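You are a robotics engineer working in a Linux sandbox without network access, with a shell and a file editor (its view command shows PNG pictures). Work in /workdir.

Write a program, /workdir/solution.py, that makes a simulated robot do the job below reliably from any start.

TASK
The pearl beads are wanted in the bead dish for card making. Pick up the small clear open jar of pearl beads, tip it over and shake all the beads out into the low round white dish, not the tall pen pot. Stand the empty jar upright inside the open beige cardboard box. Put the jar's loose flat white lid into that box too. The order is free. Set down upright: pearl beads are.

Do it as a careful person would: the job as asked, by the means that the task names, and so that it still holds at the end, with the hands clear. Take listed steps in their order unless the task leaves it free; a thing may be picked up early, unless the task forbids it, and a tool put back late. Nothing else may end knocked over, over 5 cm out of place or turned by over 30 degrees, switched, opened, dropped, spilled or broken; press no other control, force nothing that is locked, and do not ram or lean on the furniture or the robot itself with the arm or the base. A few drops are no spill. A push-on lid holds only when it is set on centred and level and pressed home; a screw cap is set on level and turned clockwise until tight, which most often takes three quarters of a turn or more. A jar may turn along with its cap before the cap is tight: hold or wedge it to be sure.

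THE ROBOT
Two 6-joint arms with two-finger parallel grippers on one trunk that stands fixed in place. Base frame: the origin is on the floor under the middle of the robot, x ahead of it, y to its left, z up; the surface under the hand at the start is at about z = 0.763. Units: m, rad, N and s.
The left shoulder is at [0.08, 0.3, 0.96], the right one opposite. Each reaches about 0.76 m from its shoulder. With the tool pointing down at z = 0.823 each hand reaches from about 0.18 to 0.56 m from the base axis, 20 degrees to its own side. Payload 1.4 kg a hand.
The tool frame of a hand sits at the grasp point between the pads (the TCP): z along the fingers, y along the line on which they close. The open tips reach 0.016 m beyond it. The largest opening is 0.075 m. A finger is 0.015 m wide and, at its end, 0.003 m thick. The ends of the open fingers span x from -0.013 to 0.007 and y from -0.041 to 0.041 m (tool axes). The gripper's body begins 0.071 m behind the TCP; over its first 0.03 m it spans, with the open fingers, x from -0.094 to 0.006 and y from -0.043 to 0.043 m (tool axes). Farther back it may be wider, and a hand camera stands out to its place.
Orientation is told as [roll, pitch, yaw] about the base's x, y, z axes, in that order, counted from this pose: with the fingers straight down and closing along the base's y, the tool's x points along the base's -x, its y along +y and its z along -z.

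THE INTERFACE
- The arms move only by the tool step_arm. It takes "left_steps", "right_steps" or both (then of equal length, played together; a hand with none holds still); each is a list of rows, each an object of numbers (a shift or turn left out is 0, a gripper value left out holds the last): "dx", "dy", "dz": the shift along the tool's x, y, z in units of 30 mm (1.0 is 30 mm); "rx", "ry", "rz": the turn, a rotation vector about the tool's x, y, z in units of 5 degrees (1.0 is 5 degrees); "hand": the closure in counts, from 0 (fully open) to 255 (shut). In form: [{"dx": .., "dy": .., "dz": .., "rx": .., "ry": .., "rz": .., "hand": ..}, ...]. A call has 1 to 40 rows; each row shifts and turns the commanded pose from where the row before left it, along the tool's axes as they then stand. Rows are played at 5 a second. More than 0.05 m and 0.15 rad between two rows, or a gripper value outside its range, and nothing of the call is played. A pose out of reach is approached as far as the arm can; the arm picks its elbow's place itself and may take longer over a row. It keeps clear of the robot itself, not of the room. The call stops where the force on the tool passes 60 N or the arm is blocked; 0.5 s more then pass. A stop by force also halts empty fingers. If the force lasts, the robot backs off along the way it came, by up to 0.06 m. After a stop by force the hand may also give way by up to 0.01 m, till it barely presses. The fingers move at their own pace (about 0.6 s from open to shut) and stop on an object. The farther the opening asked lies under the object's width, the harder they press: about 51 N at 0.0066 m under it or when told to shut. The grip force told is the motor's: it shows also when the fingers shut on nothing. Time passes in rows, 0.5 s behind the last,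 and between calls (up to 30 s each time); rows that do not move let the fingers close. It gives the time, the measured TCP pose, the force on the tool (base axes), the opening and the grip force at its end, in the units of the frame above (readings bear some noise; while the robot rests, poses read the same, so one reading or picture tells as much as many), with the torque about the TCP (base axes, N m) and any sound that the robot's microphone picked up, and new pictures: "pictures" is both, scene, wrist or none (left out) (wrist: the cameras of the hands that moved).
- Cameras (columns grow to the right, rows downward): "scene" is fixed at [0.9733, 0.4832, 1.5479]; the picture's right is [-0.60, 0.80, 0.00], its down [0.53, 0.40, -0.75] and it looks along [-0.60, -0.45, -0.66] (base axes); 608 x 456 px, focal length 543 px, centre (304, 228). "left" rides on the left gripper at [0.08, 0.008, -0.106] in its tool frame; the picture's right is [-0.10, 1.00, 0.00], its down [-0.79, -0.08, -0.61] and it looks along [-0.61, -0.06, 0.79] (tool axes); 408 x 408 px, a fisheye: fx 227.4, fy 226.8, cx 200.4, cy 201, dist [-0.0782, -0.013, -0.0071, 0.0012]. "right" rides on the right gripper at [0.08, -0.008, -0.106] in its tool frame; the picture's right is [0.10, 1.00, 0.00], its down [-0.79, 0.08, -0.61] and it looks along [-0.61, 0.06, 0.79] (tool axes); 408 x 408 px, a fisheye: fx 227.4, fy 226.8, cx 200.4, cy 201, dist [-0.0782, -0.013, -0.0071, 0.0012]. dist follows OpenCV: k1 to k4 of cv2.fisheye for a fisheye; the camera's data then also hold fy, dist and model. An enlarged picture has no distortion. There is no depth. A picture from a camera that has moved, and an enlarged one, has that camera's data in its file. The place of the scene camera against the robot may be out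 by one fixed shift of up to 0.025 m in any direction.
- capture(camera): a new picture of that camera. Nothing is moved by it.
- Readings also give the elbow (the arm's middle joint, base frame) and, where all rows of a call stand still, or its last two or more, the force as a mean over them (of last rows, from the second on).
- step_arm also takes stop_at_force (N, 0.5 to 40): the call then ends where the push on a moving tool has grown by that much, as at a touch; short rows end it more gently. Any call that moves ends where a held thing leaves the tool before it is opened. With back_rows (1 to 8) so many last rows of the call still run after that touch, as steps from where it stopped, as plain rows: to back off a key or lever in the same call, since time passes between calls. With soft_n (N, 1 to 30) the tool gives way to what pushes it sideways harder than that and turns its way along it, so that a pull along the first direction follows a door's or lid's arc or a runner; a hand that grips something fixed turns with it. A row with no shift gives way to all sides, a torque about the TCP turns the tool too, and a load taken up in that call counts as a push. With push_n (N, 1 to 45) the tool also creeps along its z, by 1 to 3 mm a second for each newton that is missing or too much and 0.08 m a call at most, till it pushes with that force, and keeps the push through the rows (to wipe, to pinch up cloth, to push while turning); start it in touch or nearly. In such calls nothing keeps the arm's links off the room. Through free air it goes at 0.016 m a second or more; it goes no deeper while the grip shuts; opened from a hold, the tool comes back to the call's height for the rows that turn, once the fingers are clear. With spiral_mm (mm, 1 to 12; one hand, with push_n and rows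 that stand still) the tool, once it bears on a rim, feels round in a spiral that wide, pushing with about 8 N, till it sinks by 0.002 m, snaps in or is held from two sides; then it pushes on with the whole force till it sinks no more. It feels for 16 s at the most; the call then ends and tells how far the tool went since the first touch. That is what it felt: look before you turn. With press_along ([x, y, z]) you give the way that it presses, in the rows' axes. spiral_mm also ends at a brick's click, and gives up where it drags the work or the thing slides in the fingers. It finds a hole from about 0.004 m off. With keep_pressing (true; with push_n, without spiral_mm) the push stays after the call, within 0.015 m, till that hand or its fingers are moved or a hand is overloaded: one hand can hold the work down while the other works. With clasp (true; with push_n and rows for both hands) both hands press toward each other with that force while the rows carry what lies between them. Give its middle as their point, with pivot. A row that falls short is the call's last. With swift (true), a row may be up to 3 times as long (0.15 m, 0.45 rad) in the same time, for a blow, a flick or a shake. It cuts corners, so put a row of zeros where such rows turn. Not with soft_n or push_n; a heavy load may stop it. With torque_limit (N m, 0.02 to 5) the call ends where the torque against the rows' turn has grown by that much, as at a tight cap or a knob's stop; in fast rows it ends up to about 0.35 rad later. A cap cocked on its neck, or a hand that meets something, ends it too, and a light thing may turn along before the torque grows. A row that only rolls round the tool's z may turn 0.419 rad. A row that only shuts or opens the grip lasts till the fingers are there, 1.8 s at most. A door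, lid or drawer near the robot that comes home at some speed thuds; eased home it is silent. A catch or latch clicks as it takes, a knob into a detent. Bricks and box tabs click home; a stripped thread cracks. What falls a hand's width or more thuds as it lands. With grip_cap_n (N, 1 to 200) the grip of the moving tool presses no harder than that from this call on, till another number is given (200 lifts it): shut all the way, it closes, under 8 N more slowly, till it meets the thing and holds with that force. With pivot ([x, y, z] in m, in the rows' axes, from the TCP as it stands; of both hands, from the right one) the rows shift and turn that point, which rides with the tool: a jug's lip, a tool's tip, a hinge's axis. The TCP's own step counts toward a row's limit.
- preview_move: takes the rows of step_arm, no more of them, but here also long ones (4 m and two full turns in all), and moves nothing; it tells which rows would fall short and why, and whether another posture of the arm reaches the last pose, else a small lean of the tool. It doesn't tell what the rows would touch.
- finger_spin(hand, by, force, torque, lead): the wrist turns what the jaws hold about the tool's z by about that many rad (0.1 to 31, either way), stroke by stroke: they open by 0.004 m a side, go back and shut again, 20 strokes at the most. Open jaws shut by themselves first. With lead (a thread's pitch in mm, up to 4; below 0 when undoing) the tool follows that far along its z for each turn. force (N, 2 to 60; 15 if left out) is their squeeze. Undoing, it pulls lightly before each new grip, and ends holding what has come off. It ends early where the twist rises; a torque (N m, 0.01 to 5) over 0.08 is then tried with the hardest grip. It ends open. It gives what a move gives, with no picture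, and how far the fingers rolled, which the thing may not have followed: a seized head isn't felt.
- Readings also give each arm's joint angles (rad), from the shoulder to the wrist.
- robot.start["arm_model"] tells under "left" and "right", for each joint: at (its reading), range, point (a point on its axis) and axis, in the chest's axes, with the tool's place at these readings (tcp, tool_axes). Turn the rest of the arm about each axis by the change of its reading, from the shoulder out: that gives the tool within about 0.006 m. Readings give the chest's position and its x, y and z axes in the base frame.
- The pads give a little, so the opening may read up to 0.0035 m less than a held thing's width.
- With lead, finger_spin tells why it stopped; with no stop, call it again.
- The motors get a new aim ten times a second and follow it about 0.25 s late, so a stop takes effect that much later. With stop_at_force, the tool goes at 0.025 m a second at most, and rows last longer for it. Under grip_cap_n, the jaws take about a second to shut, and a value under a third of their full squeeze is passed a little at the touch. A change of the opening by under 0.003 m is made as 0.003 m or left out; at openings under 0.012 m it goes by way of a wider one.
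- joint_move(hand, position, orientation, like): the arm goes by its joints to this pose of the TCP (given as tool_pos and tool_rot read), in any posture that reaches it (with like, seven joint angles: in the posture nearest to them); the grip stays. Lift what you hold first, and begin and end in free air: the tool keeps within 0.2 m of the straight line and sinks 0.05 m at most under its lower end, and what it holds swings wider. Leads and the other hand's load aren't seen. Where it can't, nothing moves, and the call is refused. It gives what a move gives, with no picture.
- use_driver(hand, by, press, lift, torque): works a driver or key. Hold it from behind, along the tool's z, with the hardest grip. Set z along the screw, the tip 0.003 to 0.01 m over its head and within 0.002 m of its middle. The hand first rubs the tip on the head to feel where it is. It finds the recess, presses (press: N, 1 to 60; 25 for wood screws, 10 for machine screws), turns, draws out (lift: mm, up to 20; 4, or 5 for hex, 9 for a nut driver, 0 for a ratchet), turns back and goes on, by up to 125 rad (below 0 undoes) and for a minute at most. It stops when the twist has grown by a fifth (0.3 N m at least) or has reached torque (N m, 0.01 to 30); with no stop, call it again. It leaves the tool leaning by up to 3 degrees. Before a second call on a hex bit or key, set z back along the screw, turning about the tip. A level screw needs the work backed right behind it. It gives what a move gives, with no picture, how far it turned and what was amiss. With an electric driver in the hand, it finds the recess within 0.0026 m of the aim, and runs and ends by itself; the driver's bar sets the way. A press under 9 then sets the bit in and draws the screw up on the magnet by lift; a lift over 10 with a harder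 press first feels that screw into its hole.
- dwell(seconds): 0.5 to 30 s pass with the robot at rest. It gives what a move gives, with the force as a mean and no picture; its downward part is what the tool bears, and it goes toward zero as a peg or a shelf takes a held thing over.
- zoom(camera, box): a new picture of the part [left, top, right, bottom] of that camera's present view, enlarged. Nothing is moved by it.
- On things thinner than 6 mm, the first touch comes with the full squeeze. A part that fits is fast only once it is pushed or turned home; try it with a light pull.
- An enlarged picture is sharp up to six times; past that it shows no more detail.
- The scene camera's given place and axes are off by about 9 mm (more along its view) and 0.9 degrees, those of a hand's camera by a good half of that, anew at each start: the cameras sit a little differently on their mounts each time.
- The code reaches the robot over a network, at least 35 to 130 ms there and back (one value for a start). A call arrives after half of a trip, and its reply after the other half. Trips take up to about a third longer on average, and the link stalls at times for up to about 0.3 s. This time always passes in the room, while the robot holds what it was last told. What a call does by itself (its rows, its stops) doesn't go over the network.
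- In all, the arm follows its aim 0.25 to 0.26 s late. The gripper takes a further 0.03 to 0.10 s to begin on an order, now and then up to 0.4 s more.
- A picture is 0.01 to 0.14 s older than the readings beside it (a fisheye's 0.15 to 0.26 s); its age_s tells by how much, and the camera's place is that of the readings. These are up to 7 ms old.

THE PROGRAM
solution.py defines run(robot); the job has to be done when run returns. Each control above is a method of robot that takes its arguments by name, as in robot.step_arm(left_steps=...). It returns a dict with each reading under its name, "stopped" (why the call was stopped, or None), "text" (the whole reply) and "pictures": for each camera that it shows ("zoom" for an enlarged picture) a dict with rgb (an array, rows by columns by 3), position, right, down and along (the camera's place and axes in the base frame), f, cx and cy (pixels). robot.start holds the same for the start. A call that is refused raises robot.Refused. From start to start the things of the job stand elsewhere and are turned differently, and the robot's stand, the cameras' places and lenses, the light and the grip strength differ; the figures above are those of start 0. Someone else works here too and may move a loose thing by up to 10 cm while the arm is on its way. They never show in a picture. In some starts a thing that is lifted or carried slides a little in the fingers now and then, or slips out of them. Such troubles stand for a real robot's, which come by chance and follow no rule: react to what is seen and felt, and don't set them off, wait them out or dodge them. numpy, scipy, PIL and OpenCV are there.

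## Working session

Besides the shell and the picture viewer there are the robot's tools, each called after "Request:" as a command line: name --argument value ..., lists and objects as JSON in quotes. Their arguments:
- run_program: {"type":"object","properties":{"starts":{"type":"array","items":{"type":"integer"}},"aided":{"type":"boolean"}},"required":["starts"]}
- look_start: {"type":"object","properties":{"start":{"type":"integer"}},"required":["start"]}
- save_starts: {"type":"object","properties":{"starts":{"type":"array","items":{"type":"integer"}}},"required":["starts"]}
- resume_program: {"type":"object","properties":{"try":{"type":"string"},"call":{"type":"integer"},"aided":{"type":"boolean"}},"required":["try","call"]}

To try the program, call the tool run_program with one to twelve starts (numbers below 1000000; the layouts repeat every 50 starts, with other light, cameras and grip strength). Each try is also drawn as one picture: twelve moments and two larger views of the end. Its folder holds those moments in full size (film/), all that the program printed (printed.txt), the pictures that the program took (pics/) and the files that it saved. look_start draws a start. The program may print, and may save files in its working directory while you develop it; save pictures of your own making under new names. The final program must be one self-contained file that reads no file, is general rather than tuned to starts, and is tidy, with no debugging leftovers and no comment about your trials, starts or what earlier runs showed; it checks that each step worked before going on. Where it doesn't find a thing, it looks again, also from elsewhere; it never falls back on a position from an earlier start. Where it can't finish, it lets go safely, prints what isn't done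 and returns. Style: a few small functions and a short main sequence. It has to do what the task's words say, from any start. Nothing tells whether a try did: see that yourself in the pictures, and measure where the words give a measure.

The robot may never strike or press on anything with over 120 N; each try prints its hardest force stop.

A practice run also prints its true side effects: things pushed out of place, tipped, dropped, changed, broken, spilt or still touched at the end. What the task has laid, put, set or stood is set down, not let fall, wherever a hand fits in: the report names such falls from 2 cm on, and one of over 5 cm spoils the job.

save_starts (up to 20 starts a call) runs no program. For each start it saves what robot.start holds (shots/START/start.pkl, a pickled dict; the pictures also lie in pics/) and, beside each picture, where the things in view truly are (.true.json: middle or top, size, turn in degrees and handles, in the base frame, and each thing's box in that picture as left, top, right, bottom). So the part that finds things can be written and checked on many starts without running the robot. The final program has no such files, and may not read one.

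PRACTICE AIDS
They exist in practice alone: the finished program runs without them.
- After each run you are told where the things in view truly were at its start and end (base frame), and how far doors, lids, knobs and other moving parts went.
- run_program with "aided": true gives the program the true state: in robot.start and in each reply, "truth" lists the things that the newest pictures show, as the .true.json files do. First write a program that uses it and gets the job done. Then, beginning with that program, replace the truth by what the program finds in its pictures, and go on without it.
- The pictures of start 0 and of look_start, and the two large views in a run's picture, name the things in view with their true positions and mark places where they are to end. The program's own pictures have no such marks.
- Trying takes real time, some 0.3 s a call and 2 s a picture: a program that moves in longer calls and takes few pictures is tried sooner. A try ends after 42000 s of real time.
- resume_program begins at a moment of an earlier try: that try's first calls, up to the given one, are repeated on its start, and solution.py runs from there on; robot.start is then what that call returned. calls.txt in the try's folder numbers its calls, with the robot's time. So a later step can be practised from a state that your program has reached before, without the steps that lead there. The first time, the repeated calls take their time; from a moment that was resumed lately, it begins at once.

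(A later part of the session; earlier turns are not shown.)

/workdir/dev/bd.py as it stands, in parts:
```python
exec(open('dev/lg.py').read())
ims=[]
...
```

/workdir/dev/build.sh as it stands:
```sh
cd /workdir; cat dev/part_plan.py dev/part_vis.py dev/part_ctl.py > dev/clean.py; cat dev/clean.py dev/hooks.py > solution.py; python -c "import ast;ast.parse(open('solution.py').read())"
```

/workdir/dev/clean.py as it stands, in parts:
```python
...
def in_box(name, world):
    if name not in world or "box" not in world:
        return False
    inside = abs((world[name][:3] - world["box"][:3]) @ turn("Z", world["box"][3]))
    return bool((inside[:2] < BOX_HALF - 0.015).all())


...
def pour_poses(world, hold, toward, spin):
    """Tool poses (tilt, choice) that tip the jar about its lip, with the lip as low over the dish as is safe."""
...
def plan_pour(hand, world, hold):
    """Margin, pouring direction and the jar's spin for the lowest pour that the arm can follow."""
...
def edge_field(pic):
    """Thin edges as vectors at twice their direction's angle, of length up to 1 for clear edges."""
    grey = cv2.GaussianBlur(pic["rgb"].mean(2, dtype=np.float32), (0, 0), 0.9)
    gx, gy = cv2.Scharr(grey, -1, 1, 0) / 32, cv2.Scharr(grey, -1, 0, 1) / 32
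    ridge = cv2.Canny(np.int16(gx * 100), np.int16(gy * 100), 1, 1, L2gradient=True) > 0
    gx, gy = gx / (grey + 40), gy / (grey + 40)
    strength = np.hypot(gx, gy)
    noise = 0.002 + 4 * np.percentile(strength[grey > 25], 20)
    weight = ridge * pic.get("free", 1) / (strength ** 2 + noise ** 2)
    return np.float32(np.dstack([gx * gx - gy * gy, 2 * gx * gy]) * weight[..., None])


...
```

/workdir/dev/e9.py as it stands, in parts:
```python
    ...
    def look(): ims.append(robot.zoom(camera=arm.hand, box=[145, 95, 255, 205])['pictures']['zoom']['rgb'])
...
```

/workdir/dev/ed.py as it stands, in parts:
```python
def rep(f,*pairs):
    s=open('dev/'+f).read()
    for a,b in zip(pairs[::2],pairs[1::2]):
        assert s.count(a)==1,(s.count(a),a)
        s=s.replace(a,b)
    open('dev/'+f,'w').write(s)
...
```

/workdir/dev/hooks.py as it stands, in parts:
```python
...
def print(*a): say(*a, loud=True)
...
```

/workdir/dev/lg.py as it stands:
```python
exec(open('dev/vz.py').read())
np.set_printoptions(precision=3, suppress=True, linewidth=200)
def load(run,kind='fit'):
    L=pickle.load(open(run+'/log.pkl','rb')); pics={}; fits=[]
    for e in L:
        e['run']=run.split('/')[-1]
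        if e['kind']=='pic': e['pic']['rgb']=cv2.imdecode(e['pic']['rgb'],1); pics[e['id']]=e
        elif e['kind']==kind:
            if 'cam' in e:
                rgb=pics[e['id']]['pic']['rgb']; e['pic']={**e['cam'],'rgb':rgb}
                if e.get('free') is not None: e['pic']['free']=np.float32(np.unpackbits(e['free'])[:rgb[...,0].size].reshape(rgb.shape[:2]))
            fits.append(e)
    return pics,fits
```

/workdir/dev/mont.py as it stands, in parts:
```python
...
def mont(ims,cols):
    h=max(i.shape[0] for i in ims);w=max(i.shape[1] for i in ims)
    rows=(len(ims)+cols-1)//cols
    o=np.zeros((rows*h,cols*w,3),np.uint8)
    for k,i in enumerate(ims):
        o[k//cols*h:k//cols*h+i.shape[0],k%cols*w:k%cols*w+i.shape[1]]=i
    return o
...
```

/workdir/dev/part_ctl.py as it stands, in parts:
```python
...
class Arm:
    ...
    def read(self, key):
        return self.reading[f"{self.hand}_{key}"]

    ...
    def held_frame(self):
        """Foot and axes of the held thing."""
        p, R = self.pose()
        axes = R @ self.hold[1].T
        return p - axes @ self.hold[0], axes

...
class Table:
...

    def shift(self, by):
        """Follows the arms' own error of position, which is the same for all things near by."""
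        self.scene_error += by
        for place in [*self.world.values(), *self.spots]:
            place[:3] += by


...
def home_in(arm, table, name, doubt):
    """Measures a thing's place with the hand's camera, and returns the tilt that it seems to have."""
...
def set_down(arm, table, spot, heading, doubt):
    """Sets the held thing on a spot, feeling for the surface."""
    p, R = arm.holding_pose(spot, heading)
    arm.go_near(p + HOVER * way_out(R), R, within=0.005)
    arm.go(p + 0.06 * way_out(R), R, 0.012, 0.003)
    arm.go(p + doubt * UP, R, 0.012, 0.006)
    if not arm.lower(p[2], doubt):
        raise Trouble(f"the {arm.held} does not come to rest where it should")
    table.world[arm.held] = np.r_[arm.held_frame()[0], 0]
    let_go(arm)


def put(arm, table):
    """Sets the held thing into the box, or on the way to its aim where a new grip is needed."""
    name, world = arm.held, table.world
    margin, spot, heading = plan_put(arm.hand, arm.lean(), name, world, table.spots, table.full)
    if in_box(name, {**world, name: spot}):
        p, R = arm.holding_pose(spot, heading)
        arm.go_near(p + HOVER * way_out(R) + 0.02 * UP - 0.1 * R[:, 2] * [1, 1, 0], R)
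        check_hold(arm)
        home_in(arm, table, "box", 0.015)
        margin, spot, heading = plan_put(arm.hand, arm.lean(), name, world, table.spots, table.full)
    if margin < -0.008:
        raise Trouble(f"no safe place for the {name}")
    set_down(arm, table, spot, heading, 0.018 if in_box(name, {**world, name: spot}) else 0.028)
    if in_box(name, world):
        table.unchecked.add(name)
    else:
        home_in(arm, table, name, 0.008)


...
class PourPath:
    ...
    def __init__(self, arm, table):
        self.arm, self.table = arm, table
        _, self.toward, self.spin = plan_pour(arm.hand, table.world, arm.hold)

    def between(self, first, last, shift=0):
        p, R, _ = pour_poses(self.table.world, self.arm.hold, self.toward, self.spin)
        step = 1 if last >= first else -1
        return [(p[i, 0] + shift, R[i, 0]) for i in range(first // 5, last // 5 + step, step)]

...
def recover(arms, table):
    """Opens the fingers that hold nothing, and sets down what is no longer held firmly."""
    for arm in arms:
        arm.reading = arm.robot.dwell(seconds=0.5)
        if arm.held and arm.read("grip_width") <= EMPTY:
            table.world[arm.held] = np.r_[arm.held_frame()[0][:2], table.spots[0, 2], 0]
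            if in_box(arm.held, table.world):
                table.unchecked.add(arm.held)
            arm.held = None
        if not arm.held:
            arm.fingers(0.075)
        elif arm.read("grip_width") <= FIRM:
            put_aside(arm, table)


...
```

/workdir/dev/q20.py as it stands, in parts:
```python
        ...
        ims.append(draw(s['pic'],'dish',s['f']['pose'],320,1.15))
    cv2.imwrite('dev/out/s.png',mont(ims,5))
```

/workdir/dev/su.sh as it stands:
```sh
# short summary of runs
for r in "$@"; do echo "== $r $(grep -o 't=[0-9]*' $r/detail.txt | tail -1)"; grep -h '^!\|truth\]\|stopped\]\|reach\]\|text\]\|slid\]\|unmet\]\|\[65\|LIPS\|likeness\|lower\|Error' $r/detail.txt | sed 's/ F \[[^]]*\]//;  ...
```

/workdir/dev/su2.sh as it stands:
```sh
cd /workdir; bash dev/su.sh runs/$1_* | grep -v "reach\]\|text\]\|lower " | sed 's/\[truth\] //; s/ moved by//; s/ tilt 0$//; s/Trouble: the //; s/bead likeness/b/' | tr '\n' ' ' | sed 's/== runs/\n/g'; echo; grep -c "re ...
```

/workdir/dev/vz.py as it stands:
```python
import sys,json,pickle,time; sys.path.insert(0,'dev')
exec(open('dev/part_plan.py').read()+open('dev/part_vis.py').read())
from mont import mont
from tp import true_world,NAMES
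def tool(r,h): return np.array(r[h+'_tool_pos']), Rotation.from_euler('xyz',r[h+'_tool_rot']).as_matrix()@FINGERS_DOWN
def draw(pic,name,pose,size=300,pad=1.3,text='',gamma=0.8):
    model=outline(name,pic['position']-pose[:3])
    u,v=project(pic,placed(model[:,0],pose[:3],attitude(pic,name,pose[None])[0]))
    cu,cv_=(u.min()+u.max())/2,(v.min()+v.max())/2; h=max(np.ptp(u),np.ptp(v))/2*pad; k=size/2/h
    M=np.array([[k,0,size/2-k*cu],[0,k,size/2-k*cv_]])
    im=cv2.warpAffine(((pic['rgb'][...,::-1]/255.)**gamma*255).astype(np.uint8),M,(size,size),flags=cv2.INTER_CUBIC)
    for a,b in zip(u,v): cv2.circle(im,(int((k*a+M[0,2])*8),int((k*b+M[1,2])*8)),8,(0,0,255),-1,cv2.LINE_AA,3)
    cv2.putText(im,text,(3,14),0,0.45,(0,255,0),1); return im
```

Request:
run_program --starts '[234,235,236,237,238,239,259,250,251,252,253,254]' --aided true

```text
start 234: the program ran to its end; ended at 222 s after 149 calls; force stops 0; side effects: none; picture: runs/031_start234/film.png
truly, at the start (base frame, m): pearl beads jar middle [0.416, -0.296, 0.794], turned -6.0 degrees; bead dish middle [0.484, -0.035, 0.784], turned 55.0 degrees; card box top [0.273, -0.495, 0.762], turned 118.0 degrees; jar lid middle [0.401, -0.176, 0.767], turned -129.0 degrees; card box middle [0.273, -0.495, 0.791], turned 118.0 degrees; gift tag middle [0.66, -0.358, 0.77], turned -163.0 degrees; cover of the winter card middle [0.737, -0.219, 0.764], turned to -0.0 degrees (shut 0.0, open 170.0); gift tag middle [0.74, -0.388, 0.771], turned -170.0 degrees; craft mat middle [0.79, -0.237, 0.762], turned -129.0 degrees; gift tag middle [0.803, -0.355, 0.776], turned -166.0 degrees
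truly, at the end (base frame, m): pearl beads jar middle [0.227, -0.522, 0.798], turned 29.0 degrees; bead dish middle [0.484, -0.035, 0.784], turned 55.0 degrees; card box top [0.273, -0.496, 0.762], turned 118.0 degrees; jar lid middle [0.305, -0.494, 0.771], turned 160.0 degrees; card box middle [0.273, -0.496, 0.791], turned 118.0 degrees; press cover plate middle [0.354, -0.771, 0.803], turned to 0.0 degrees (shut 0.0, open 108.0); press bed middle [0.357, -0.772, 0.795], slid to 0.0 (shut 0.0, open 0.25); press crank middle [0.532, -0.755, 0.81], turned to 0.0 degrees (shut 0.0, open 1800.0)
truly, parts that move: cover of the winter card turns from 0 (shut) to 170 (open) degrees: -0 at the start, -0 to -0 on the way, -0 at the end; press cover plate turns from 0 (shut) to 108 (open) degrees: 0 at the start, 0 to 0 on the way, 0 at the end; press bed slides from 0 (shut) to 250 (open) mm: 0 at the start, 0 to 0 on the way, 0 at the end; press crank turns from 0 (shut) to 1800 (open) degrees: 0 at the start, 0 to 0 on the way, 0 at the end; press roller turns from 0 (shut) to 360 (open) degrees: -0 at the start, -0 to -0 on the way, -0 at the end; floating hinge of the press cover slides from 0 (shut) to 1 (open) mm: -0.3 at the start, -0.3 to -0.3 on the way, -0.3 at the end; roller bearings slides from 0 (shut) to 3 (open) mm: -0 at the start, -0 to -0 on the way, -0 at the end

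start 235: the program ran to its end; ended at 266 s after 179 calls; force stops 0; side effects: none; picture: runs/031_start235/film.png
truly, at the start (base frame, m): pearl beads jar middle [0.628, 0.116, 0.8], turned -116.0 degrees; bead dish middle [0.418, 0.29, 0.79], turned 172.0 degrees; card box top [0.558, -0.221, 0.769], turned 29.0 degrees; jar lid middle [0.489, 0.159, 0.773], turned -87.0 degrees; card box middle [0.558, -0.221, 0.797], turned 29.0 degrees; cover of the winter card middle [0.767, 0.354, 0.771], turned to -0.0 degrees (shut 0.0, open 170.0); gift tag middle [0.804, 0.199, 0.777], turned -121.0 degrees; craft mat middle [0.818, 0.377, 0.769], turned -87.0 degrees
truly, at the end (base frame, m): pearl beads jar middle [0.527, -0.177, 0.804], turned 152.0 degrees; bead dish middle [0.418, 0.29, 0.79], turned 172.0 degrees; card box top [0.555, -0.22, 0.769], turned 30.0 degrees; jar lid middle [0.586, -0.243, 0.777], turned -116.0 degrees; card box middle [0.555, -0.22, 0.797], turned 30.0 degrees
truly, parts that move: cover of the winter card turns from 0 (shut) to 170 (open) degrees: -0 at the start, -0 to -0 on the way, -0 at the end; press cover plate turns from 0 (shut) to 108 (open) degrees: 0 at the start, 0 to 0 on the way, 0 at the end; press bed slides from 0 (shut) to 250 (open) mm: 0 at the start, 0 to 0 on the way, 0 at the end; press crank turns from 0 (shut) to 1800 (open) degrees: 0 at the start, 0 to 0 on the way, 0 at the end; press roller turns from 0 (shut) to 360 (open) degrees: -0 at the start, -0 to -0 on the way, -0 at the end
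#15 Trouble: the lid stands elsewhere

start 236: the program ran to its end; ended at 407 s after 253 calls; force stops 0; side effects: none; picture: runs/031_start236/film.png
truly, at the start (base frame, m): pearl beads jar middle [0.703, -0.009, 0.794], turned 40.0 degrees; bead dish middle [0.42, 0.255, 0.784], turned -113.0 degrees; card box top [0.48, -0.193, 0.762], turned 30.0 degrees; jar lid middle [0.447, 0.121, 0.767], turned -92.0 degrees; card box middle [0.48, -0.193, 0.791], turned 30.0 degrees; cover of the winter card middle [0.74, 0.291, 0.764], turned to -0.0 degrees (shut 0.0, open 170.0); press cover plate middle [0.771, -0.38, 0.803], turned to 0.0 degrees (shut 0.0, open 108.0); press bed middle [0.774, -0.379, 0.795], slid to 0.0 (shut 0.0, open 0.25); paper sheet middle [0.683, 0.568, 0.762], its own corners [[0.667, 0.696, 0.761], [0.56, 0.606, 0.761], [0.7, 0.441, 0.764], [0.806, 0.531, 0.764]], 100% lying open; paper sheet middle [0.686, 0.573, 0.763], its own corners [[0.667, 0.7, 0.761], [0.563, 0.607, 0.761], [0.705, 0.446, 0.764], [0.81, 0.538, 0.764]], 100% lying open; gift tag middle [0.763, 0.134, 0.77], turned -126.0 degrees; craft mat middle [0.793, 0.309, 0.762], turned -92.0 degrees; gift tag middle [0.795, 0.445, 0.773], turned -78.0 degrees
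truly, at the end (base frame, m): pearl beads jar middle [0.457, -0.145, 0.798], turned -33.0 degrees; bead dish middle [0.42, 0.255, 0.784], turned -113.0 degrees; card box top [0.482, -0.193, 0.762], turned 31.0 degrees; jar lid middle [0.492, -0.218, 0.771], turned -116.0 degrees; card box middle [0.482, -0.193, 0.791], turned 31.0 degrees
truly, parts that move: cover of the winter card turns from 0 (shut) to 170 (open) degrees: -0 at the start, -0 to -0 on the way, -0 at the end; press cover plate turns from 0 (shut) to 108 (open) degrees: 0 at the start, 0 to 0 on the way, 0 at the end; press bed slides from 0 (shut) to 250 (open) mm: 0 at the start, 0 to 0 on the way, 0 at the end; press crank turns from 0 (shut) to 1800 (open) degrees: 0 at the start, 0 to 0 on the way, 0 at the end; roller bearings slides from 0 (shut) to 3 (open) mm: -0 at the start, -0 to -0 on the way, -0 at the end; press roller turns from 0 (shut) to 360 (open) degrees: -0 at the start, -0 to -0 on the way, -0 at the end
#56 Trouble: no safe grip on the jar
#80 Trouble: the jar slipped
#206 Trouble: the jar is not where it was

start 237: the program ran to its end; ended at 288 s after 190 calls; force stops 0; side effects: none; picture: runs/031_start237/film.png
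truly, at the start (base frame, m): pearl beads jar middle [0.424, 0.011, 0.801], turned 23.0 degrees; bead dish middle [0.513, 0.264, 0.791], turned -49.0 degrees; card box top [0.635, -0.052, 0.77], turned -86.0 degrees; jar lid middle [0.408, 0.187, 0.774], turned -83.0 degrees; card box middle [0.635, -0.052, 0.798], turned -86.0 degrees; cover of the winter card middle [0.672, 0.399, 0.772], turned to -0.0 degrees (shut 0.0, open 170.0); gift tag middle [0.719, 0.247, 0.778], turned -117.0 degrees; craft mat middle [0.722, 0.425, 0.77], turned -83.0 degrees; gift tag middle [0.703, 0.559, 0.78], turned -70.0 degrees; press cover plate middle [0.804, -0.259, 0.811], turned to 0.0 degrees (shut 0.0, open 108.0); gift tag middle [0.796, 0.284, 0.779], turned -124.0 degrees; press bed middle [0.806, -0.258, 0.803], slid to 0.0 (shut 0.0, open 0.25); paper sheet middle [0.575, 0.665, 0.77], its own corners [[0.539, 0.788, 0.768], [0.447, 0.683, 0.768], [0.61, 0.541, 0.771], [0.702, 0.646, 0.771]], 100% lying open; paper sheet middle [0.577, 0.67, 0.77], its own corners [[0.539, 0.792, 0.769], [0.449, 0.685, 0.769], [0.615, 0.547, 0.772], [0.704, 0.654, 0.772]], 100% lying open; gift tag middle [0.815, 0.352, 0.784], turned -119.0 degrees; gift tag middle [0.786, 0.498, 0.778], turned -63.0 degrees
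truly, at the end (base frame, m): pearl beads jar middle [0.588, -0.073, 0.805], turned -13.0 degrees; bead dish middle [0.513, 0.264, 0.791], turned -49.0 degrees; card box top [0.636, -0.052, 0.77], turned -86.0 degrees; jar lid middle [0.642, -0.029, 0.778], turned -78.0 degrees; card box middle [0.636, -0.052, 0.798], turned -86.0 degrees; paper sheet middle [0.575, 0.665, 0.77], its own corners [[0.539, 0.788, 0.768], [0.447, 0.683, 0.768], [0.61, 0.541, 0.771], [0.702, 0.646, 0.771]], 100% lying open
truly, parts that move: cover of the winter card turns from 0 (shut) to 170 (open) degrees: -0 at the start, -0 to -0 on the way, -0 at the end; press cover plate turns from 0 (shut) to 108 (open) degrees: 0 at the start, 0 to 0 on the way, 0 at the end; press bed slides from 0 (shut) to 250 (open) mm: 0 at the start, 0 to 0 on the way, 0 at the end; press crank turns from 0 (shut) to 1800 (open) degrees: 0 at the start, 0 to 0 on the way, 0 at the end; press roller turns from 0 (shut) to 360 (open) degrees: -0 at the start, -0 to -0 on the way, -0 at the end; roller bearings slides from 0 (shut) to 3 (open) mm: -0 at the start, -0 to -0 on the way, -0 at the end; floating hinge of the press cover slides from 0 (shut) to 1 (open) mm: -0.3 at the start, -0.3 to -0.3 on the way, -0.3 at the end
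#14 Trouble: no safe grip on the lid
#140 Trouble: no safe grip on the jar

start 238: the program ran to its end; ended at 254 s after 168 calls; force stops 0; side effects: none; picture: runs/031_start238/film.png
truly, at the start (base frame, m): pearl beads jar middle [0.603, -0.066, 0.799], turned -111.0 degrees; bead dish middle [0.585, 0.222, 0.789], turned -12.0 degrees; card box top [0.569, -0.289, 0.768], turned 141.0 degrees; jar lid middle [0.465, 0.075, 0.772], turned -88.0 degrees; card box middle [0.569, -0.289, 0.796], turned 141.0 degrees; cover of the winter card middle [0.746, 0.266, 0.77], turned to -0.0 degrees (shut 0.0, open 170.0); paper sheet middle [0.668, 0.538, 0.768], its own corners [[0.643, 0.664, 0.767], [0.543, 0.566, 0.767], [0.694, 0.412, 0.77], [0.794, 0.51, 0.77]], 100% lying open; paper sheet middle [0.671, 0.543, 0.768], its own corners [[0.643, 0.668, 0.767], [0.545, 0.568, 0.767], [0.699, 0.417, 0.77], [0.797, 0.517, 0.77]], 100% lying open; craft mat middle [0.797, 0.288, 0.768], turned -88.0 degrees; gift tag middle [0.789, 0.423, 0.779], turned -74.0 degrees; gift tag middle [0.78, 0.11, 0.776], turned -122.0 degrees; press cover plate middle [0.826, -0.401, 0.809], turned to 0.0 degrees (shut 0.0, open 108.0)
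truly, at the end (base frame, m): pearl beads jar middle [0.53, -0.334, 0.803], turned -105.0 degrees; bead dish middle [0.585, 0.222, 0.789], turned -12.0 degrees; card box top [0.569, -0.289, 0.768], turned 141.0 degrees; jar lid middle [0.601, -0.275, 0.776], turned -152.0 degrees; card box middle [0.569, -0.289, 0.796], turned 141.0 degrees
truly, parts that move: cover of the winter card turns from 0 (shut) to 170 (open) degrees: -0 at the start, -0 to -0 on the way, -0 at the end; press cover plate turns from 0 (shut) to 108 (open) degrees: 0 at the start, 0 to 0 on the way, 0 at the end; press bed slides from 0 (shut) to 250 (open) mm: 0 at the start, 0 to 0 on the way, 0 at the end; press crank turns from 0 (shut) to 1800 (open) degrees: 0 at the start, 0 to 0 on the way, 0 at the end; roller bearings slides from 0 (shut) to 3 (open) mm: -0 at the start, -0 to -0 on the way, -0 at the end; press roller turns from 0 (shut) to 360 (open) degrees: -0 at the start, -0 to -0 on the way, -0 at the end

start 239: the program ran to its end; ended at 348 s after 217 calls; force stops 0; side effects: none; picture: runs/031_start239/film.png
truly, at the start (base frame, m): pearl beads jar middle [0.674, -0.06, 0.787], turned 21.0 degrees; bead dish middle [0.579, 0.155, 0.777], turned -101.0 degrees; card box top [0.42, -0.217, 0.756], turned -169.0 degrees; jar lid middle [0.465, 0.064, 0.76], turned -96.0 degrees; card box middle [0.42, -0.217, 0.784], turned -169.0 degrees; press cover plate middle [0.75, -0.46, 0.797], turned to 0.0 degrees (shut 0.0, open 108.0); press bed middle [0.752, -0.459, 0.789], slid to 0.0 (shut 0.0, open 0.25); cover of the winter card middle [0.77, 0.211, 0.758], turned to -0.0 degrees (shut 0.0, open 170.0); paper sheet middle [0.735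, 0.492, 0.756], its own corners [[0.729, 0.62, 0.755], [0.615, 0.538, 0.755], [0.741, 0.363, 0.758], [0.855, 0.445, 0.758]], 100% lying open; paper sheet middle [0.738, 0.496, 0.756], its own corners [[0.729, 0.624, 0.755], [0.618, 0.54, 0.755], [0.748, 0.368, 0.758], [0.859, 0.452, 0.758]], 100% lying open
truly, at the end (base frame, m): pearl beads jar middle [0.429, -0.276, 0.791], turned 83.0 degrees; bead dish middle [0.579, 0.155, 0.777], turned -101.0 degrees; card box top [0.423, -0.221, 0.756], turned -169.0 degrees; jar lid middle [0.404, -0.194, 0.764], turned -121.0 degrees; card box middle [0.423, -0.221, 0.784], turned -169.0 degrees
truly, parts that move: press cover plate turns from 0 (shut) to 108 (open) degrees: 0 at the start, 0 to 0 on the way, 0 at the end; press bed slides from 0 (shut) to 250 (open) mm: 0 at the start, 0 to 0 on the way, 0 at the end; cover of the winter card turns from 0 (shut) to 170 (open) degrees: -0 at the start, -0 to -0 on the way, -0 at the end; press crank turns from 0 (shut) to 1800 (open) degrees: 0 at the start, 0 to 0 on the way, 0 at the end
#63 Trouble: the jar is not where it was

start 259: the program ran to its end; ended at 309 s after 211 calls; force stops 0; side effects: none; picture: runs/031_start259/film.png
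truly, at the start (base frame, m): pearl beads jar middle [0.614, 0.075, 0.795], turned 4.0 degrees; bead dish middle [0.482, 0.387, 0.785], turned 61.0 degrees; card box top [0.621, -0.114, 0.763], turned -92.0 degrees; jar lid middle [0.441, 0.153, 0.768], turned -88.0 degrees; card box middle [0.621, -0.114, 0.792], turned -92.0 degrees; cover of the winter card middle [0.721, 0.344, 0.765], turned to -0.0 degrees (shut 0.0, open 170.0); gift tag middle [0.756, 0.189, 0.772], turned -122.0 degrees; craft mat middle [0.773, 0.366, 0.763], turned -88.0 degrees; press cover plate middle [0.802, -0.322, 0.804], turned to 0.0 degrees (shut 0.0, open 108.0); press bed middle [0.804, -0.321, 0.796], slid to 0.0 (shut 0.0, open 0.25); paper sheet middle [0.644, 0.617, 0.764], its own corners [[0.618, 0.743, 0.762], [0.518, 0.645, 0.762], [0.669, 0.491, 0.765], [0.769, 0.589, 0.765]], 100% lying open; paper sheet middle [0.646, 0.621, 0.764], its own corners [[0.618, 0.747, 0.762], [0.52, 0.647, 0.762], [0.675, 0.496, 0.765], [0.772, 0.596, 0.765]], 100% lying open; gift tag middle [0.764, 0.502, 0.774], turned -74.0 degrees
truly, at the end (base frame, m): pearl beads jar middle [0.57, -0.127, 0.799], turned -53.0 degrees; bead dish middle [0.482, 0.387, 0.785], turned 61.0 degrees; card box top [0.621, -0.114, 0.763], turned -92.0 degrees; jar lid middle [0.631, -0.092, 0.772], turned -74.0 degrees; card box middle [0.621, -0.114, 0.792], turned -92.0 degrees
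truly, parts that move: cover of the winter card turns from 0 (shut) to 170 (open) degrees: -0 at the start, -0 to -0 on the way, -0 at the end; press cover plate turns from 0 (shut) to 108 (open) degrees: 0 at the start, 0 to 0 on the way, 0 at the end; press bed slides from 0 (shut) to 250 (open) mm: 0 at the start, 0 to 0 on the way, 0 at the end; press crank turns from 0 (shut) to 1800 (open) degrees: 0 at the start, 0 to 0 on the way, 0 at the end; press roller turns from 0 (shut) to 360 (open) degrees: -0 at the start, -0 to -0 on the way, -0 at the end; roller bearings slides from 0 (shut) to 3 (open) mm: -0 at the start, -0 to -0 on the way, -0 at the end; floating hinge of the press cover slides from 0 (shut) to 1 (open) mm: -0.3 at the start, -0.3 to -0.3 on the way, -0.3 at the end

start 250: the program ran to its end; ended at 259 s after 163 calls; force stops 0; side effects: none; picture: runs/031_start250/film.png
truly, at the start (base frame, m): pearl beads jar middle [0.635, 0.046, 0.796], turned -95.0 degrees; bead dish middle [0.475, 0.37, 0.786], turned -39.0 degrees; card box top [0.521, -0.268, 0.764], turned -153.0 degrees; jar lid middle [0.43, 0.111, 0.769], turned -88.0 degrees; card box middle [0.521, -0.268, 0.793], turned -153.0 degrees; cover of the winter card middle [0.711, 0.302, 0.766], turned to -0.0 degrees (shut 0.0, open 170.0); paper sheet middle [0.634, 0.574, 0.764], its own corners [[0.608, 0.7, 0.763], [0.508, 0.603, 0.763], [0.659, 0.448, 0.766], [0.759, 0.546, 0.766]], 100% lying open; craft mat middle [0.762, 0.324, 0.764], turned -88.0 degrees; paper sheet middle [0.636, 0.579, 0.765], its own corners [[0.608, 0.704, 0.763], [0.51, 0.605, 0.763], [0.664, 0.454, 0.766], [0.762, 0.553, 0.766]], 100% lying open; gift tag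 middle [0.745, 0.147, 0.772], turned -122.0 degrees; press cover plate middle [0.791, -0.365, 0.805], turned to 0.0 degrees (shut 0.0, open 108.0); gift tag middle [0.754, 0.459, 0.775], turned -74.0 degrees; press bed middle [0.793, -0.363, 0.797], slid to 0.0 (shut 0.0, open 0.25)
truly, at the end (base frame, m): pearl beads jar middle [0.499, -0.222, 0.8], turned 123.0 degrees; bead dish middle [0.475, 0.37, 0.786], turned -39.0 degrees; card box top [0.521, -0.267, 0.764], turned -153.0 degrees; jar lid middle [0.537, -0.296, 0.773], turned -123.0 degrees; card box middle [0.521, -0.267, 0.793], turned -153.0 degrees
truly, parts that move: cover of the winter card turns from 0 (shut) to 170 (open) degrees: -0 at the start, -0 to -0 on the way, -0 at the end; press cover plate turns from 0 (shut) to 108 (open) degrees: 0 at the start, 0 to 0 on the way, 0 at the end; press bed slides from 0 (shut) to 250 (open) mm: 0 at the start, 0 to 0 on the way, 0 at the end; press crank turns from 0 (shut) to 1800 (open) degrees: 0 at the start, 0 to 0 on the way, 0 at the end; roller bearings slides from 0 (shut) to 3 (open) mm: -0 at the start, -0 to -0 on the way, -0 at the end; press roller turns from 0 (shut) to 360 (open) degrees: -0 at the start, -0 to -0 on the way, -0 at the end

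start 251: the program ran to its end; ended at 254 s after 168 calls; force stops 0; side effects: none; picture: runs/031_start251/film.png
truly, at the start (base frame, m): pearl beads jar middle [0.505, -0.037, 0.785], turned 156.0 degrees; bead dish middle [0.56, 0.281, 0.775], turned 57.0 degrees; card box top [0.485, -0.298, 0.753], turned -125.0 degrees; jar lid middle [0.487, 0.051, 0.758], turned -94.0 degrees; card box middle [0.485, -0.298, 0.782], turned -125.0 degrees; paper sheet middle [0.735, 0.492, 0.753], its own corners [[0.722, 0.62, 0.752], [0.613, 0.533, 0.752], [0.748, 0.364, 0.755], [0.857, 0.451, 0.755]], 100% lying open; paper sheet middle [0.738, 0.496, 0.754], its own corners [[0.723, 0.624, 0.752], [0.616, 0.534, 0.752], [0.754, 0.369, 0.755], [0.861, 0.458, 0.755]], 100% lying open; cover of the winter card middle [0.785, 0.213, 0.755], turned to -0.0 degrees (shut 0.0, open 170.0); press cover plate middle [0.798, -0.458, 0.794], turned to 0.0 degrees (shut 0.0, open 108.0); press bed middle [0.801, -0.457, 0.786], slid to 0.0 (shut 0.0, open 0.25)
truly, at the end (base frame, m): pearl beads jar middle [0.44, -0.269, 0.789], turned 95.0 degrees; bead dish middle [0.56, 0.281, 0.775], turned 57.0 degrees; card box top [0.483, -0.296, 0.753], turned -125.0 degrees; jar lid middle [0.515, -0.305, 0.762], turned -62.0 degrees; card box middle [0.483, -0.296, 0.782], turned -125.0 degrees
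truly, parts that move: cover of the winter card turns from 0 (shut) to 170 (open) degrees: -0 at the start, -0 to -0 on the way, -0 at the end; press cover plate turns from 0 (shut) to 108 (open) degrees: 0 at the start, 0 to 0 on the way, 0 at the end; press bed slides from 0 (shut) to 250 (open) mm: 0 at the start, 0 to 0 on the way, 0 at the end; press crank turns from 0 (shut) to 1800 (open) degrees: 0 at the start, 0 to 0 on the way, 0 at the end; roller bearings slides from 0 (shut) to 3 (open) mm: -0 at the start, -0 to -0 on the way, -0 at the end; press roller turns from 0 (shut) to 360 (open) degrees: -0 at the start, -0 to -0 on the way, -0 at the end

start 252: the program ran to its end; ended at 276 s after 178 calls; force stops 0; side effects: none; picture: runs/031_start252/film.png
truly, at the start (base frame, m): pearl beads jar middle [0.536, 0.175, 0.796], turned 180.0 degrees; bead dish middle [0.427, 0.373, 0.786], turned -141.0 degrees; jar lid middle [0.413, 0.148, 0.769], turned -89.0 degrees; card box middle [0.418, 0.01, 0.793], turned -79.0 degrees; cover of the winter card middle [0.698, 0.332, 0.767], turned to -0.0 degrees (shut 0.0, open 170.0); gift tag middle [0.729, 0.176, 0.773], turned -123.0 degrees; press cover plate middle [0.762, -0.336, 0.806], turned to 0.0 degrees (shut 0.0, open 108.0); craft mat middle [0.75, 0.353, 0.765], turned -89.0 degrees; press bed middle [0.764, -0.335, 0.798], slid to 0.0 (shut 0.0, open 0.25); paper sheet middle [0.627, 0.607, 0.765], its own corners [[0.605, 0.733, 0.764], [0.503, 0.638, 0.764], [0.65, 0.48, 0.767], [0.752, 0.575, 0.767]], 100% lying open; paper sheet middle [0.63, 0.611, 0.765], its own corners [[0.605, 0.737, 0.764], [0.505, 0.64, 0.764], [0.655, 0.485, 0.767], [0.755, 0.582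, 0.767]], 100% lying open; gift tag middle [0.745, 0.488, 0.776], turned -76.0 degrees; gift tag middle [0.809, 0.205, 0.774], turned -130.0 degrees; gift tag middle [0.821, 0.419, 0.773], turned -69.0 degrees; gift tag middle [0.835, 0.271, 0.779], turned -125.0 degrees
truly, at the end (base frame, m): pearl beads jar middle [0.365, 0.003, 0.8], turned -164.0 degrees; bead dish middle [0.427, 0.373, 0.786], turned -141.0 degrees; card box top [0.42, 0.013, 0.765], turned -78.0 degrees; jar lid middle [0.445, 0.006, 0.773], turned -86.0 degrees; card box middle [0.42, 0.013, 0.793], turned -78.0 degrees
truly, parts that move: cover of the winter card turns from 0 (shut) to 170 (open) degrees: -0 at the start, -0 to -0 on the way, -0 at the end; press cover plate turns from 0 (shut) to 108 (open) degrees: 0 at the start, 0 to 0 on the way, 0 at the end; press bed slides from 0 (shut) to 250 (open) mm: 0 at the start, 0 to 0 on the way, 0 at the end
#14 Trouble: the lid stands elsewhere

start 253: the program ran to its end; ended at 266 s after 163 calls; force stops 0; side effects: none; picture: runs/031_start253/film.png
truly, at the start (base frame, m): pearl beads jar middle [0.606, 0.117, 0.791], turned -21.0 degrees; bead dish middle [0.486, 0.37, 0.781], turned 44.0 degrees; card box top [0.47, -0.202, 0.759], turned 109.0 degrees; jar lid middle [0.467, 0.109, 0.764], turned -93.0 degrees; card box middle [0.47, -0.202, 0.788], turned 109.0 degrees; cover of the winter card middle [0.764, 0.273, 0.761], turned to -0.0 degrees (shut 0.0, open 170.0); press cover plate middle [0.782, -0.398, 0.8], turned to 0.0 degrees (shut 0.0, open 108.0); press bed middle [0.784, -0.397, 0.792], slid to 0.0 (shut 0.0, open 0.25); paper sheet middle [0.712, 0.552, 0.759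], its own corners [[0.698, 0.679, 0.758], [0.59, 0.591, 0.758], [0.726, 0.424, 0.761], [0.834, 0.512, 0.761]], 100% lying open; paper sheet middle [0.715, 0.556, 0.76], its own corners [[0.699, 0.683, 0.758], [0.592, 0.593, 0.758], [0.732, 0.428, 0.761], [0.838, 0.519, 0.761]], 100% lying open; craft mat middle [0.817, 0.29, 0.759], turned -93.0 degrees; gift tag middle [0.784, 0.115, 0.767], turned -127.0 degrees
truly, at the end (base frame, m): pearl beads jar middle [0.406, -0.191, 0.795], turned -179.0 degrees; bead dish middle [0.486, 0.37, 0.781], turned 44.0 degrees; card box top [0.471, -0.202, 0.759], turned 109.0 degrees; jar lid middle [0.491, -0.209, 0.768], turned 161.0 degrees; card box middle [0.471, -0.202, 0.788], turned 109.0 degrees
truly, parts that move: cover of the winter card turns from 0 (shut) to 170 (open) degrees: -0 at the start, -0 to -0 on the way, -0 at the end; press cover plate turns from 0 (shut) to 108 (open) degrees: 0 at the start, 0 to 0 on the way, 0 at the end; press bed slides from 0 (shut) to 250 (open) mm: 0 at the start, 0 to 0 on the way, 0 at the end; press crank turns from 0 (shut) to 1800 (open) degrees: 0 at the start, 0 to 0 on the way, 0 at the end

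start 254: the program ran to its end; ended at 244 s after 161 calls; force stops 0; side effects: none; picture: runs/031_start254/film.png
truly, at the start (base frame, m): pearl beads jar middle [0.538, -0.034, 0.789], turned 158.0 degrees; bead dish middle [0.52, 0.182, 0.779], turned 83.0 degrees; card box top [0.45, -0.258, 0.757], turned -133.0 degrees; jar lid middle [0.425, 0.05, 0.762], turned -92.0 degrees; card box middle [0.45, -0.258, 0.786], turned -133.0 degrees; paper sheet middle [0.665, 0.496, 0.757], its own corners [[0.65, 0.623, 0.756], [0.542, 0.534, 0.756], [0.68, 0.368, 0.759], [0.788, 0.458, 0.759]], 100% lying open; cover of the winter card middle [0.72, 0.218, 0.759], turned to -0.0 degrees (shut 0.0, open 170.0); paper sheet middle [0.668, 0.5, 0.758], its own corners [[0.65, 0.627, 0.756], [0.544, 0.536, 0.756], [0.686, 0.373, 0.759], [0.792, 0.465, 0.759]], 100% lying open; press cover plate middle [0.747, -0.453, 0.798], turned to 0.0 degrees (shut 0.0, open 108.0); press bed middle [0.749, -0.452, 0.79], slid to 0.0 (shut 0.0, open 0.25); craft mat middle [0.773, 0.236, 0.757], turned -92.0 degrees; gift tag middle [0.776, 0.371, 0.768], turned -79.0 degrees; gift tag middle [0.742, 0.061, 0.765], turned -126.0 degrees
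truly, at the end (base frame, m): pearl beads jar middle [0.426, -0.22, 0.793], turned 47.0 degrees; bead dish middle [0.52, 0.183, 0.779], turned 82.0 degrees; card box top [0.454, -0.262, 0.757], turned -133.0 degrees; jar lid middle [0.47, -0.279, 0.766], turned -100.0 degrees; card box middle [0.454, -0.262, 0.786], turned -133.0 degrees
truly, parts that move: cover of the winter card turns from 0 (shut) to 170 (open) degrees: -0 at the start, -0 to -0 on the way, -0 at the end; press cover plate turns from 0 (shut) to 108 (open) degrees: 0 at the start, 0 to 0 on the way, 0 at the end; press bed slides from 0 (shut) to 250 (open) mm: 0 at the start, 0 to 0 on the way, 0 at the end; press crank turns from 0 (shut) to 1800 (open) degrees: 0 at the start, 0 to 0 on the way, 0 at the end; roller bearings slides from 0 (shut) to 3 (open) mm: -0 at the start, -0 to -0 on the way, -0 at the end; press roller turns from 0 (shut) to 360 (open) degrees: -0 at the start, -0 to -0 on the way, -0 at the end
```

```bash
cd /workdir && bash dev/su2.sh 031; cat > dev/ej.py <<'E'
exec(open('dev/lg.py').read())
ims=[]
for r in sys.argv[1:]:
    for n in ('jar','dish'):
        im=cv2.imread(r+f'/end_{n}.png'); im=cv2.resize(im,(300,300),interpolation=cv2.INTER_AREA); cv2.putText(im,r.split('start')[-1],(5,20),0,0.6,(0,255,255),2); ims.append(im)
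cv2.imwrite('dev/out/s.png',mont(ims,6))
E
python dev/ej.py runs/031_*
```

```text
/031_start234 t=214 #92 b 0.2 #98 b 0.18 #99 LIPS [(102,-21,0,22),(117,-21,2,35),(127,-19,2,47)] #130 [slid] jar [-4,0,-5] tilt -8.2 
/031_start235 t=257 ! #15 lid stands elsewhere #52 box [4,0,0] #54 lid [-9,-1,0] #54 box [-8,-1,0] #111 b 0.19 #117 b 0.12 #118 LIPS [(99,-26,-13,14),(114,-27,-15,23),(129,-26,-19,42)] #130 jar [0,-3,-2] #169 jar [-4,-2,0] 
/031_start236 t=398 #25 lid [-2,2,0] ! #56 Trouble: no safe grip on the jar #80 [stopped] stopped in row 10 (right hand): the held thing left the tool; the commanded pose is now the measured one ! #80 jar slipped #117 jar [2,3,-3] #171 b 0.18 #177 b 0.15 #178 LIPS [(98,-22,-5,17),(113,-22,-7,26),(129,-18,-11,46)] #202 jar [47,-52,0] ! #206 jar is not where it was 
/031_start237 t=279 ! #14 Trouble: no safe grip on the lid #36 lid [-2,2,1] #51 lid [-3,2,0] #114 b 0.2 #120 b 0.22 #121 LIPS [(102,-21,9,22),(113,-20,5,34),(128,-13,1,54)] #129 jar [3,1,-3] ! #140 Trouble: no safe grip on the jar #179 jar [-2,-6,0] 
/031_start238 t=246 #104 b 0.1 #110 b 0.1 #111 LIPS [(99,-20,0,22),(114,-19,-1,36),(129,-15,-1,61)] #120 jar [2,-2,-2] #147 [slid] jar [0,-1,-3] tilt 0.0 #157 jar [-1,-2,-2] #158 jar [-2,2,0] 
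/031_start239 t=338 #41 lid [3,-4,-2] #41 box [3,-4,0] ! #63 jar is not where it was #96 jar [0,2,-2] #154 b 0.09 #160 b 0.12 #161 LIPS [(102,-21,-1,23),(117,-18,-1,34),(127,-14,-1,48)] #169 jar [0,-2,-3] 
/031_start250 t=250 #101 b 0.11 #107 b 0.11 #108 LIPS [(98,-19,0,11),(113,-21,-1,18),(129,-20,-5,40)] #116 jar [2,-2,-2] #152 jar [3,2,-1] #153 jar [-4,-2,0] 
/031_start251 t=247 #39 box [3,1,0] #41 lid [-7,2,0] #41 box [-6,1,0] #103 b 0.88 #109 b 0.21 #110 LIPS [(102,-18,-2,21),(113,-21,-2,29),(127,-17,-4,48)] 
/031_start252 t=266 ! #14 lid stands elsewhere #38 lid [6,-5,1] tilt 1 #54 lid [4,1,-1] #54 box [4,1,0] #55 lid [-6,1,0] #55 box [-2,2,0] #116 b 0.16 #122 b 0.15 #123 LIPS [(99,-18,-4,16),(114,-19,-4,27),(129,-13,-3,49)] #132 jar [3,-2,-2] 
/031_start253 t=258 #39 lid [-7,-4,0] #97 b 0.2 #103 b 0.14 #104 LIPS [(99,-23,0,12),(114,-22,2,20),(130,-18,8,40)] #112 jar [2,-3,-2] #152 jar [-2,1,-2] 
/031_start254 t=235 #26 lid [-2,2,0] #39 lid [3,-3,0] #39 box [4,-4,0] #40 lid [-3,1,0] #102 b 0.84 #108 b 0.12 #109 LIPS [(98,-20,3,11),(113,-22,3,21),(128,-21,1,41)] 
/031_start259 t=301 #75 lid [-10,1,0] #139 b 0.18 #145 b 0.16 #146 LIPS [(97,-18,3,17),(113,-17,5,28),(128,-12,7,52)] #156 jar [2,-1,-2] #201 jar [-6,-8,0] 
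l 1/3/1; j -8/0/0; j 4/3/2; l 2/4/3; j 2/-1/5; j 1/4/1; l 2/4/1; j 3/-1/7; j -9/-1/2; j 1/3/1; l 6/4/3; j 11/-1/5; j 2/4/2; l 1/4/2; j 4/0/3; j 3/4/3; l 5/4/3; j 1/-1/4; j 5/-1/5; j 4/4/3; l 2/3/3; j -5/-1/4; j 3/3/2; l 3/3/3; j 1/-1/3; j 0/4/1; l 2/4/0; j 5/0/4; j 1/4/0; l 2/3/3; j -7/-1/6; j 13/3/4; l -3/4/1; j -3/-1/3; j 6/3/3; l 0/0/3; l 3/4/3; j 9/-1/4; j 4/3/4; 
```

View /workdir/dev/out/s.png

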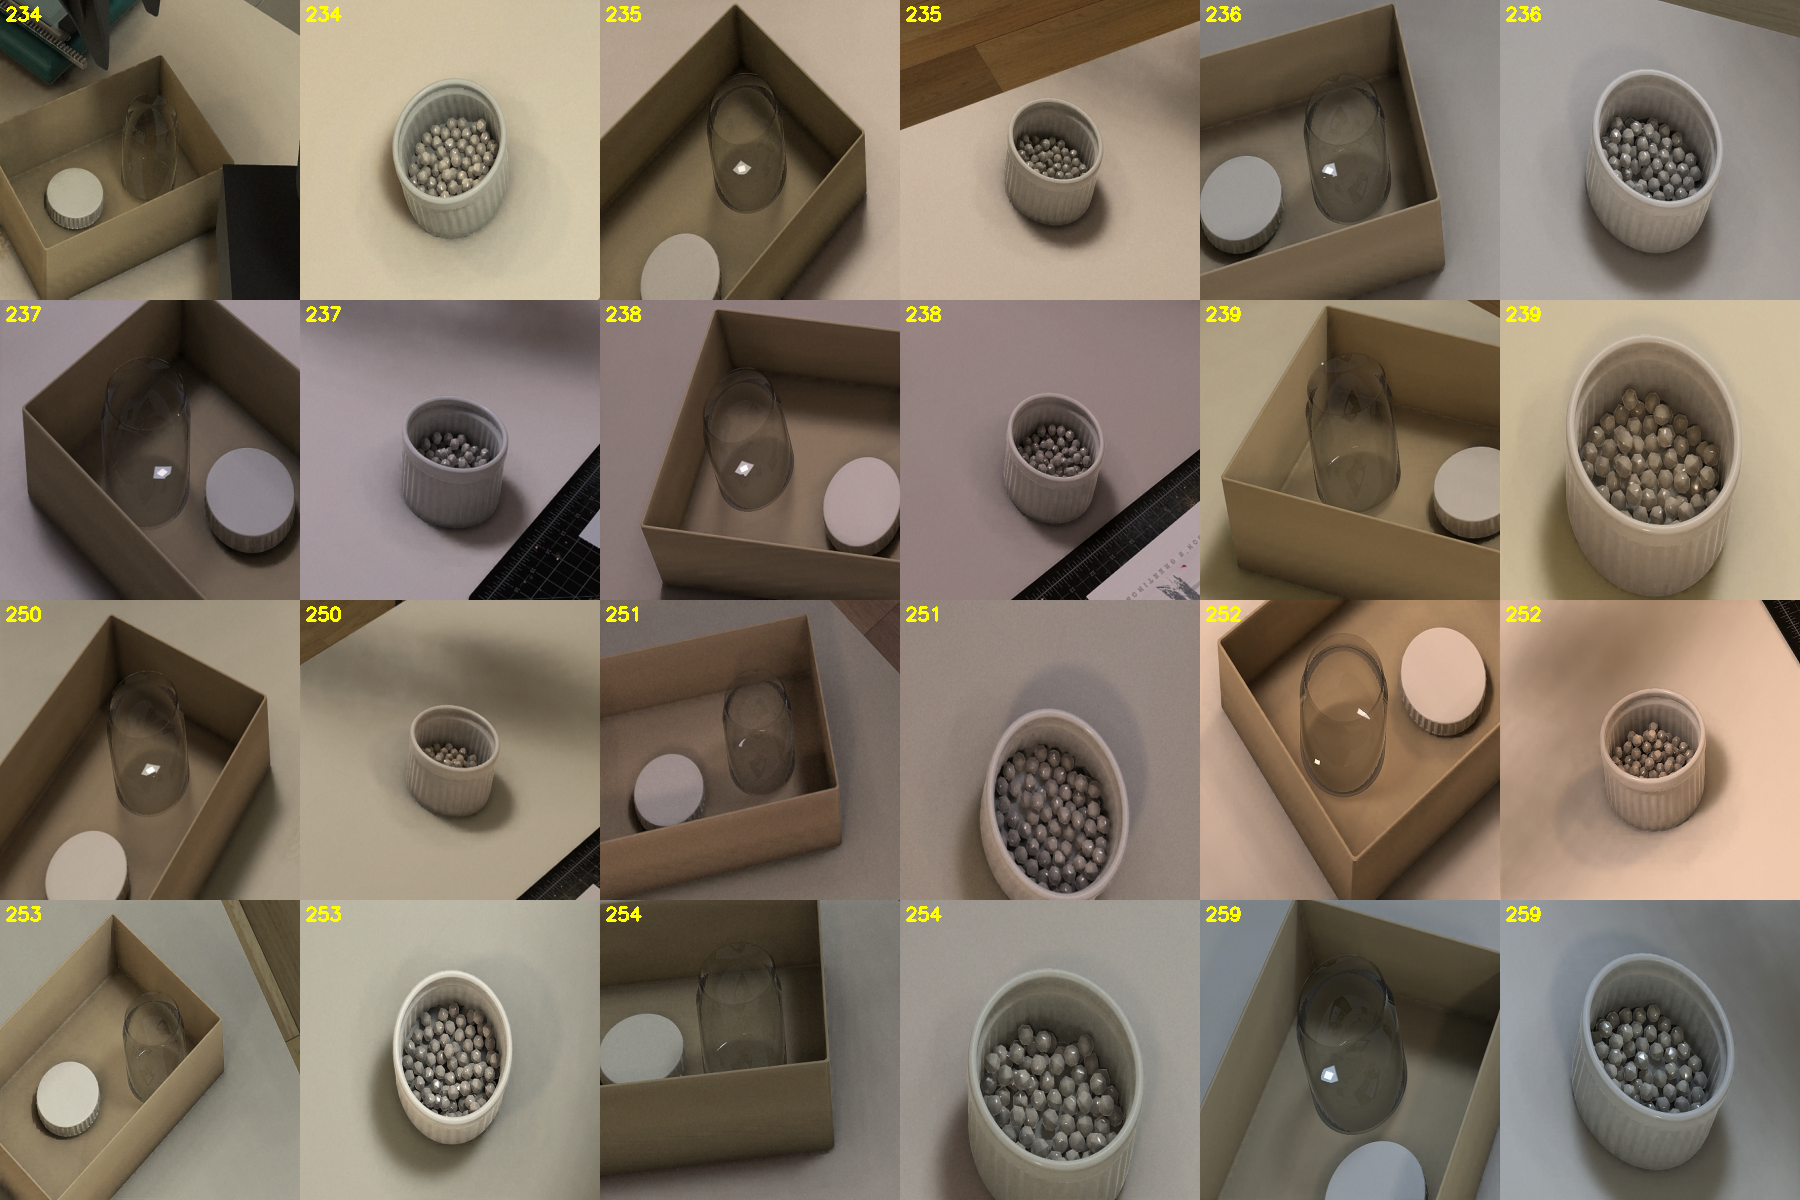

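```bash
cd /workdir && cat dev/ed.py && cp dev/clean.py dev/clean_031.py && cat > dev/tmp.py <<'E'
exec(open('dev/ed.py').read())
rep('dev/part_vis.py', "np.percentile(strength[grey > 25], 20)", "np.percentile(strength[grey >= min(25, grey.max())], 20)")
rep('dev/part_ctl.py',
'''    def shift(self, by):
''','''    def note_released(self, name, foot):
        """Takes the place where a thing has left the hand; in the box, that still needs a look."""
        self.world[name] = np.r_[foot, 0]
        if in_box(name, self.world):
            self.unchecked.add(name)

    def shift(self, by):
''',
'''    table.world[arm.held] = np.r_[arm.held_frame()[0], 0]
''','''    table.note_released(arm.held, arm.held_frame()[0])
''',
'''    if in_box(name, world):
        table.unchecked.add(name)
    else:
        home_in(arm, table, name, 0.008)
''','''    if not in_box(name, world):
        home_in(arm, table, name, 0.008)
''',
'''            table.world[arm.held] = np.r_[arm.held_frame()[0][:2], table.spots[0, 2], 0]
            if in_box(arm.held, table.world):
                table.unchecked.add(arm.held)
''','''            table.note_released(arm.held, np.r_[arm.held_frame()[0][:2], table.spots[0, 2]])
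''',
'''        self.arm, self.table = arm, table
        _, self.toward, self.spin = plan_pour(arm.hand, table.world, arm.hold)
''','''        self.arm, self.world, self.first_world = arm, table.world, dict(table.world)
        _, self.toward, self.spin = plan_pour(arm.hand, table.world, arm.hold)
''',
"pour_poses(self.table.world, self.arm.hold", "pour_poses({**self.first_world, **self.world}, self.arm.hold")
E
python dev/tmp.py && bash dev/build.sh && diff dev/clean_031.py dev/clean.py | head -70; python -c "
import numpy as np; print(np.__version__)
try: print(np.percentile(np.array([]),20))
except Exception as e: print(repr(e))"
```

```text
def rep(f,*pairs):
    s=open('dev/'+f).read()
    for a,b in zip(pairs[::2],pairs[1::2]):
        assert s.count(a)==1,(s.count(a),a)
        s=s.replace(a,b)
    open('dev/'+f,'w').write(s)
def between(f,a,b,new):
    s=open('dev/'+f).read(); i=s.index(a); j=s.index(b,i) if b else len(s)
    open('dev/'+f,'w').write(s[:i]+new+s[j:])
2.3.5
IndexError('index -1 is out of bounds for axis 0 with size 0')Traceback (most recent call last):
  File "/workdir/dev/tmp.py", line 2, in <module>
    rep('dev/part_vis.py', "np.percentile(strength[grey > 25], 20)", "np.percentile(strength[grey >= min(25, grey.max())], 20)")
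    ~~~^^^^^^^^^^^^^^^^^^^^^^^^^^^^^^^^^^^^^^^^^^^^^^^^^^^^^^^^^^^^^^^^^^^^^^^^^^^^^^^^^^^^^^^^^^^^^^^^^^^^^^^^^^^^^^^^^^^^^^^^^
  File "<string>", line 2, in rep
FileNotFoundError: [Errno 2] No such file or directory: 'dev/dev/part_vis.py'
```

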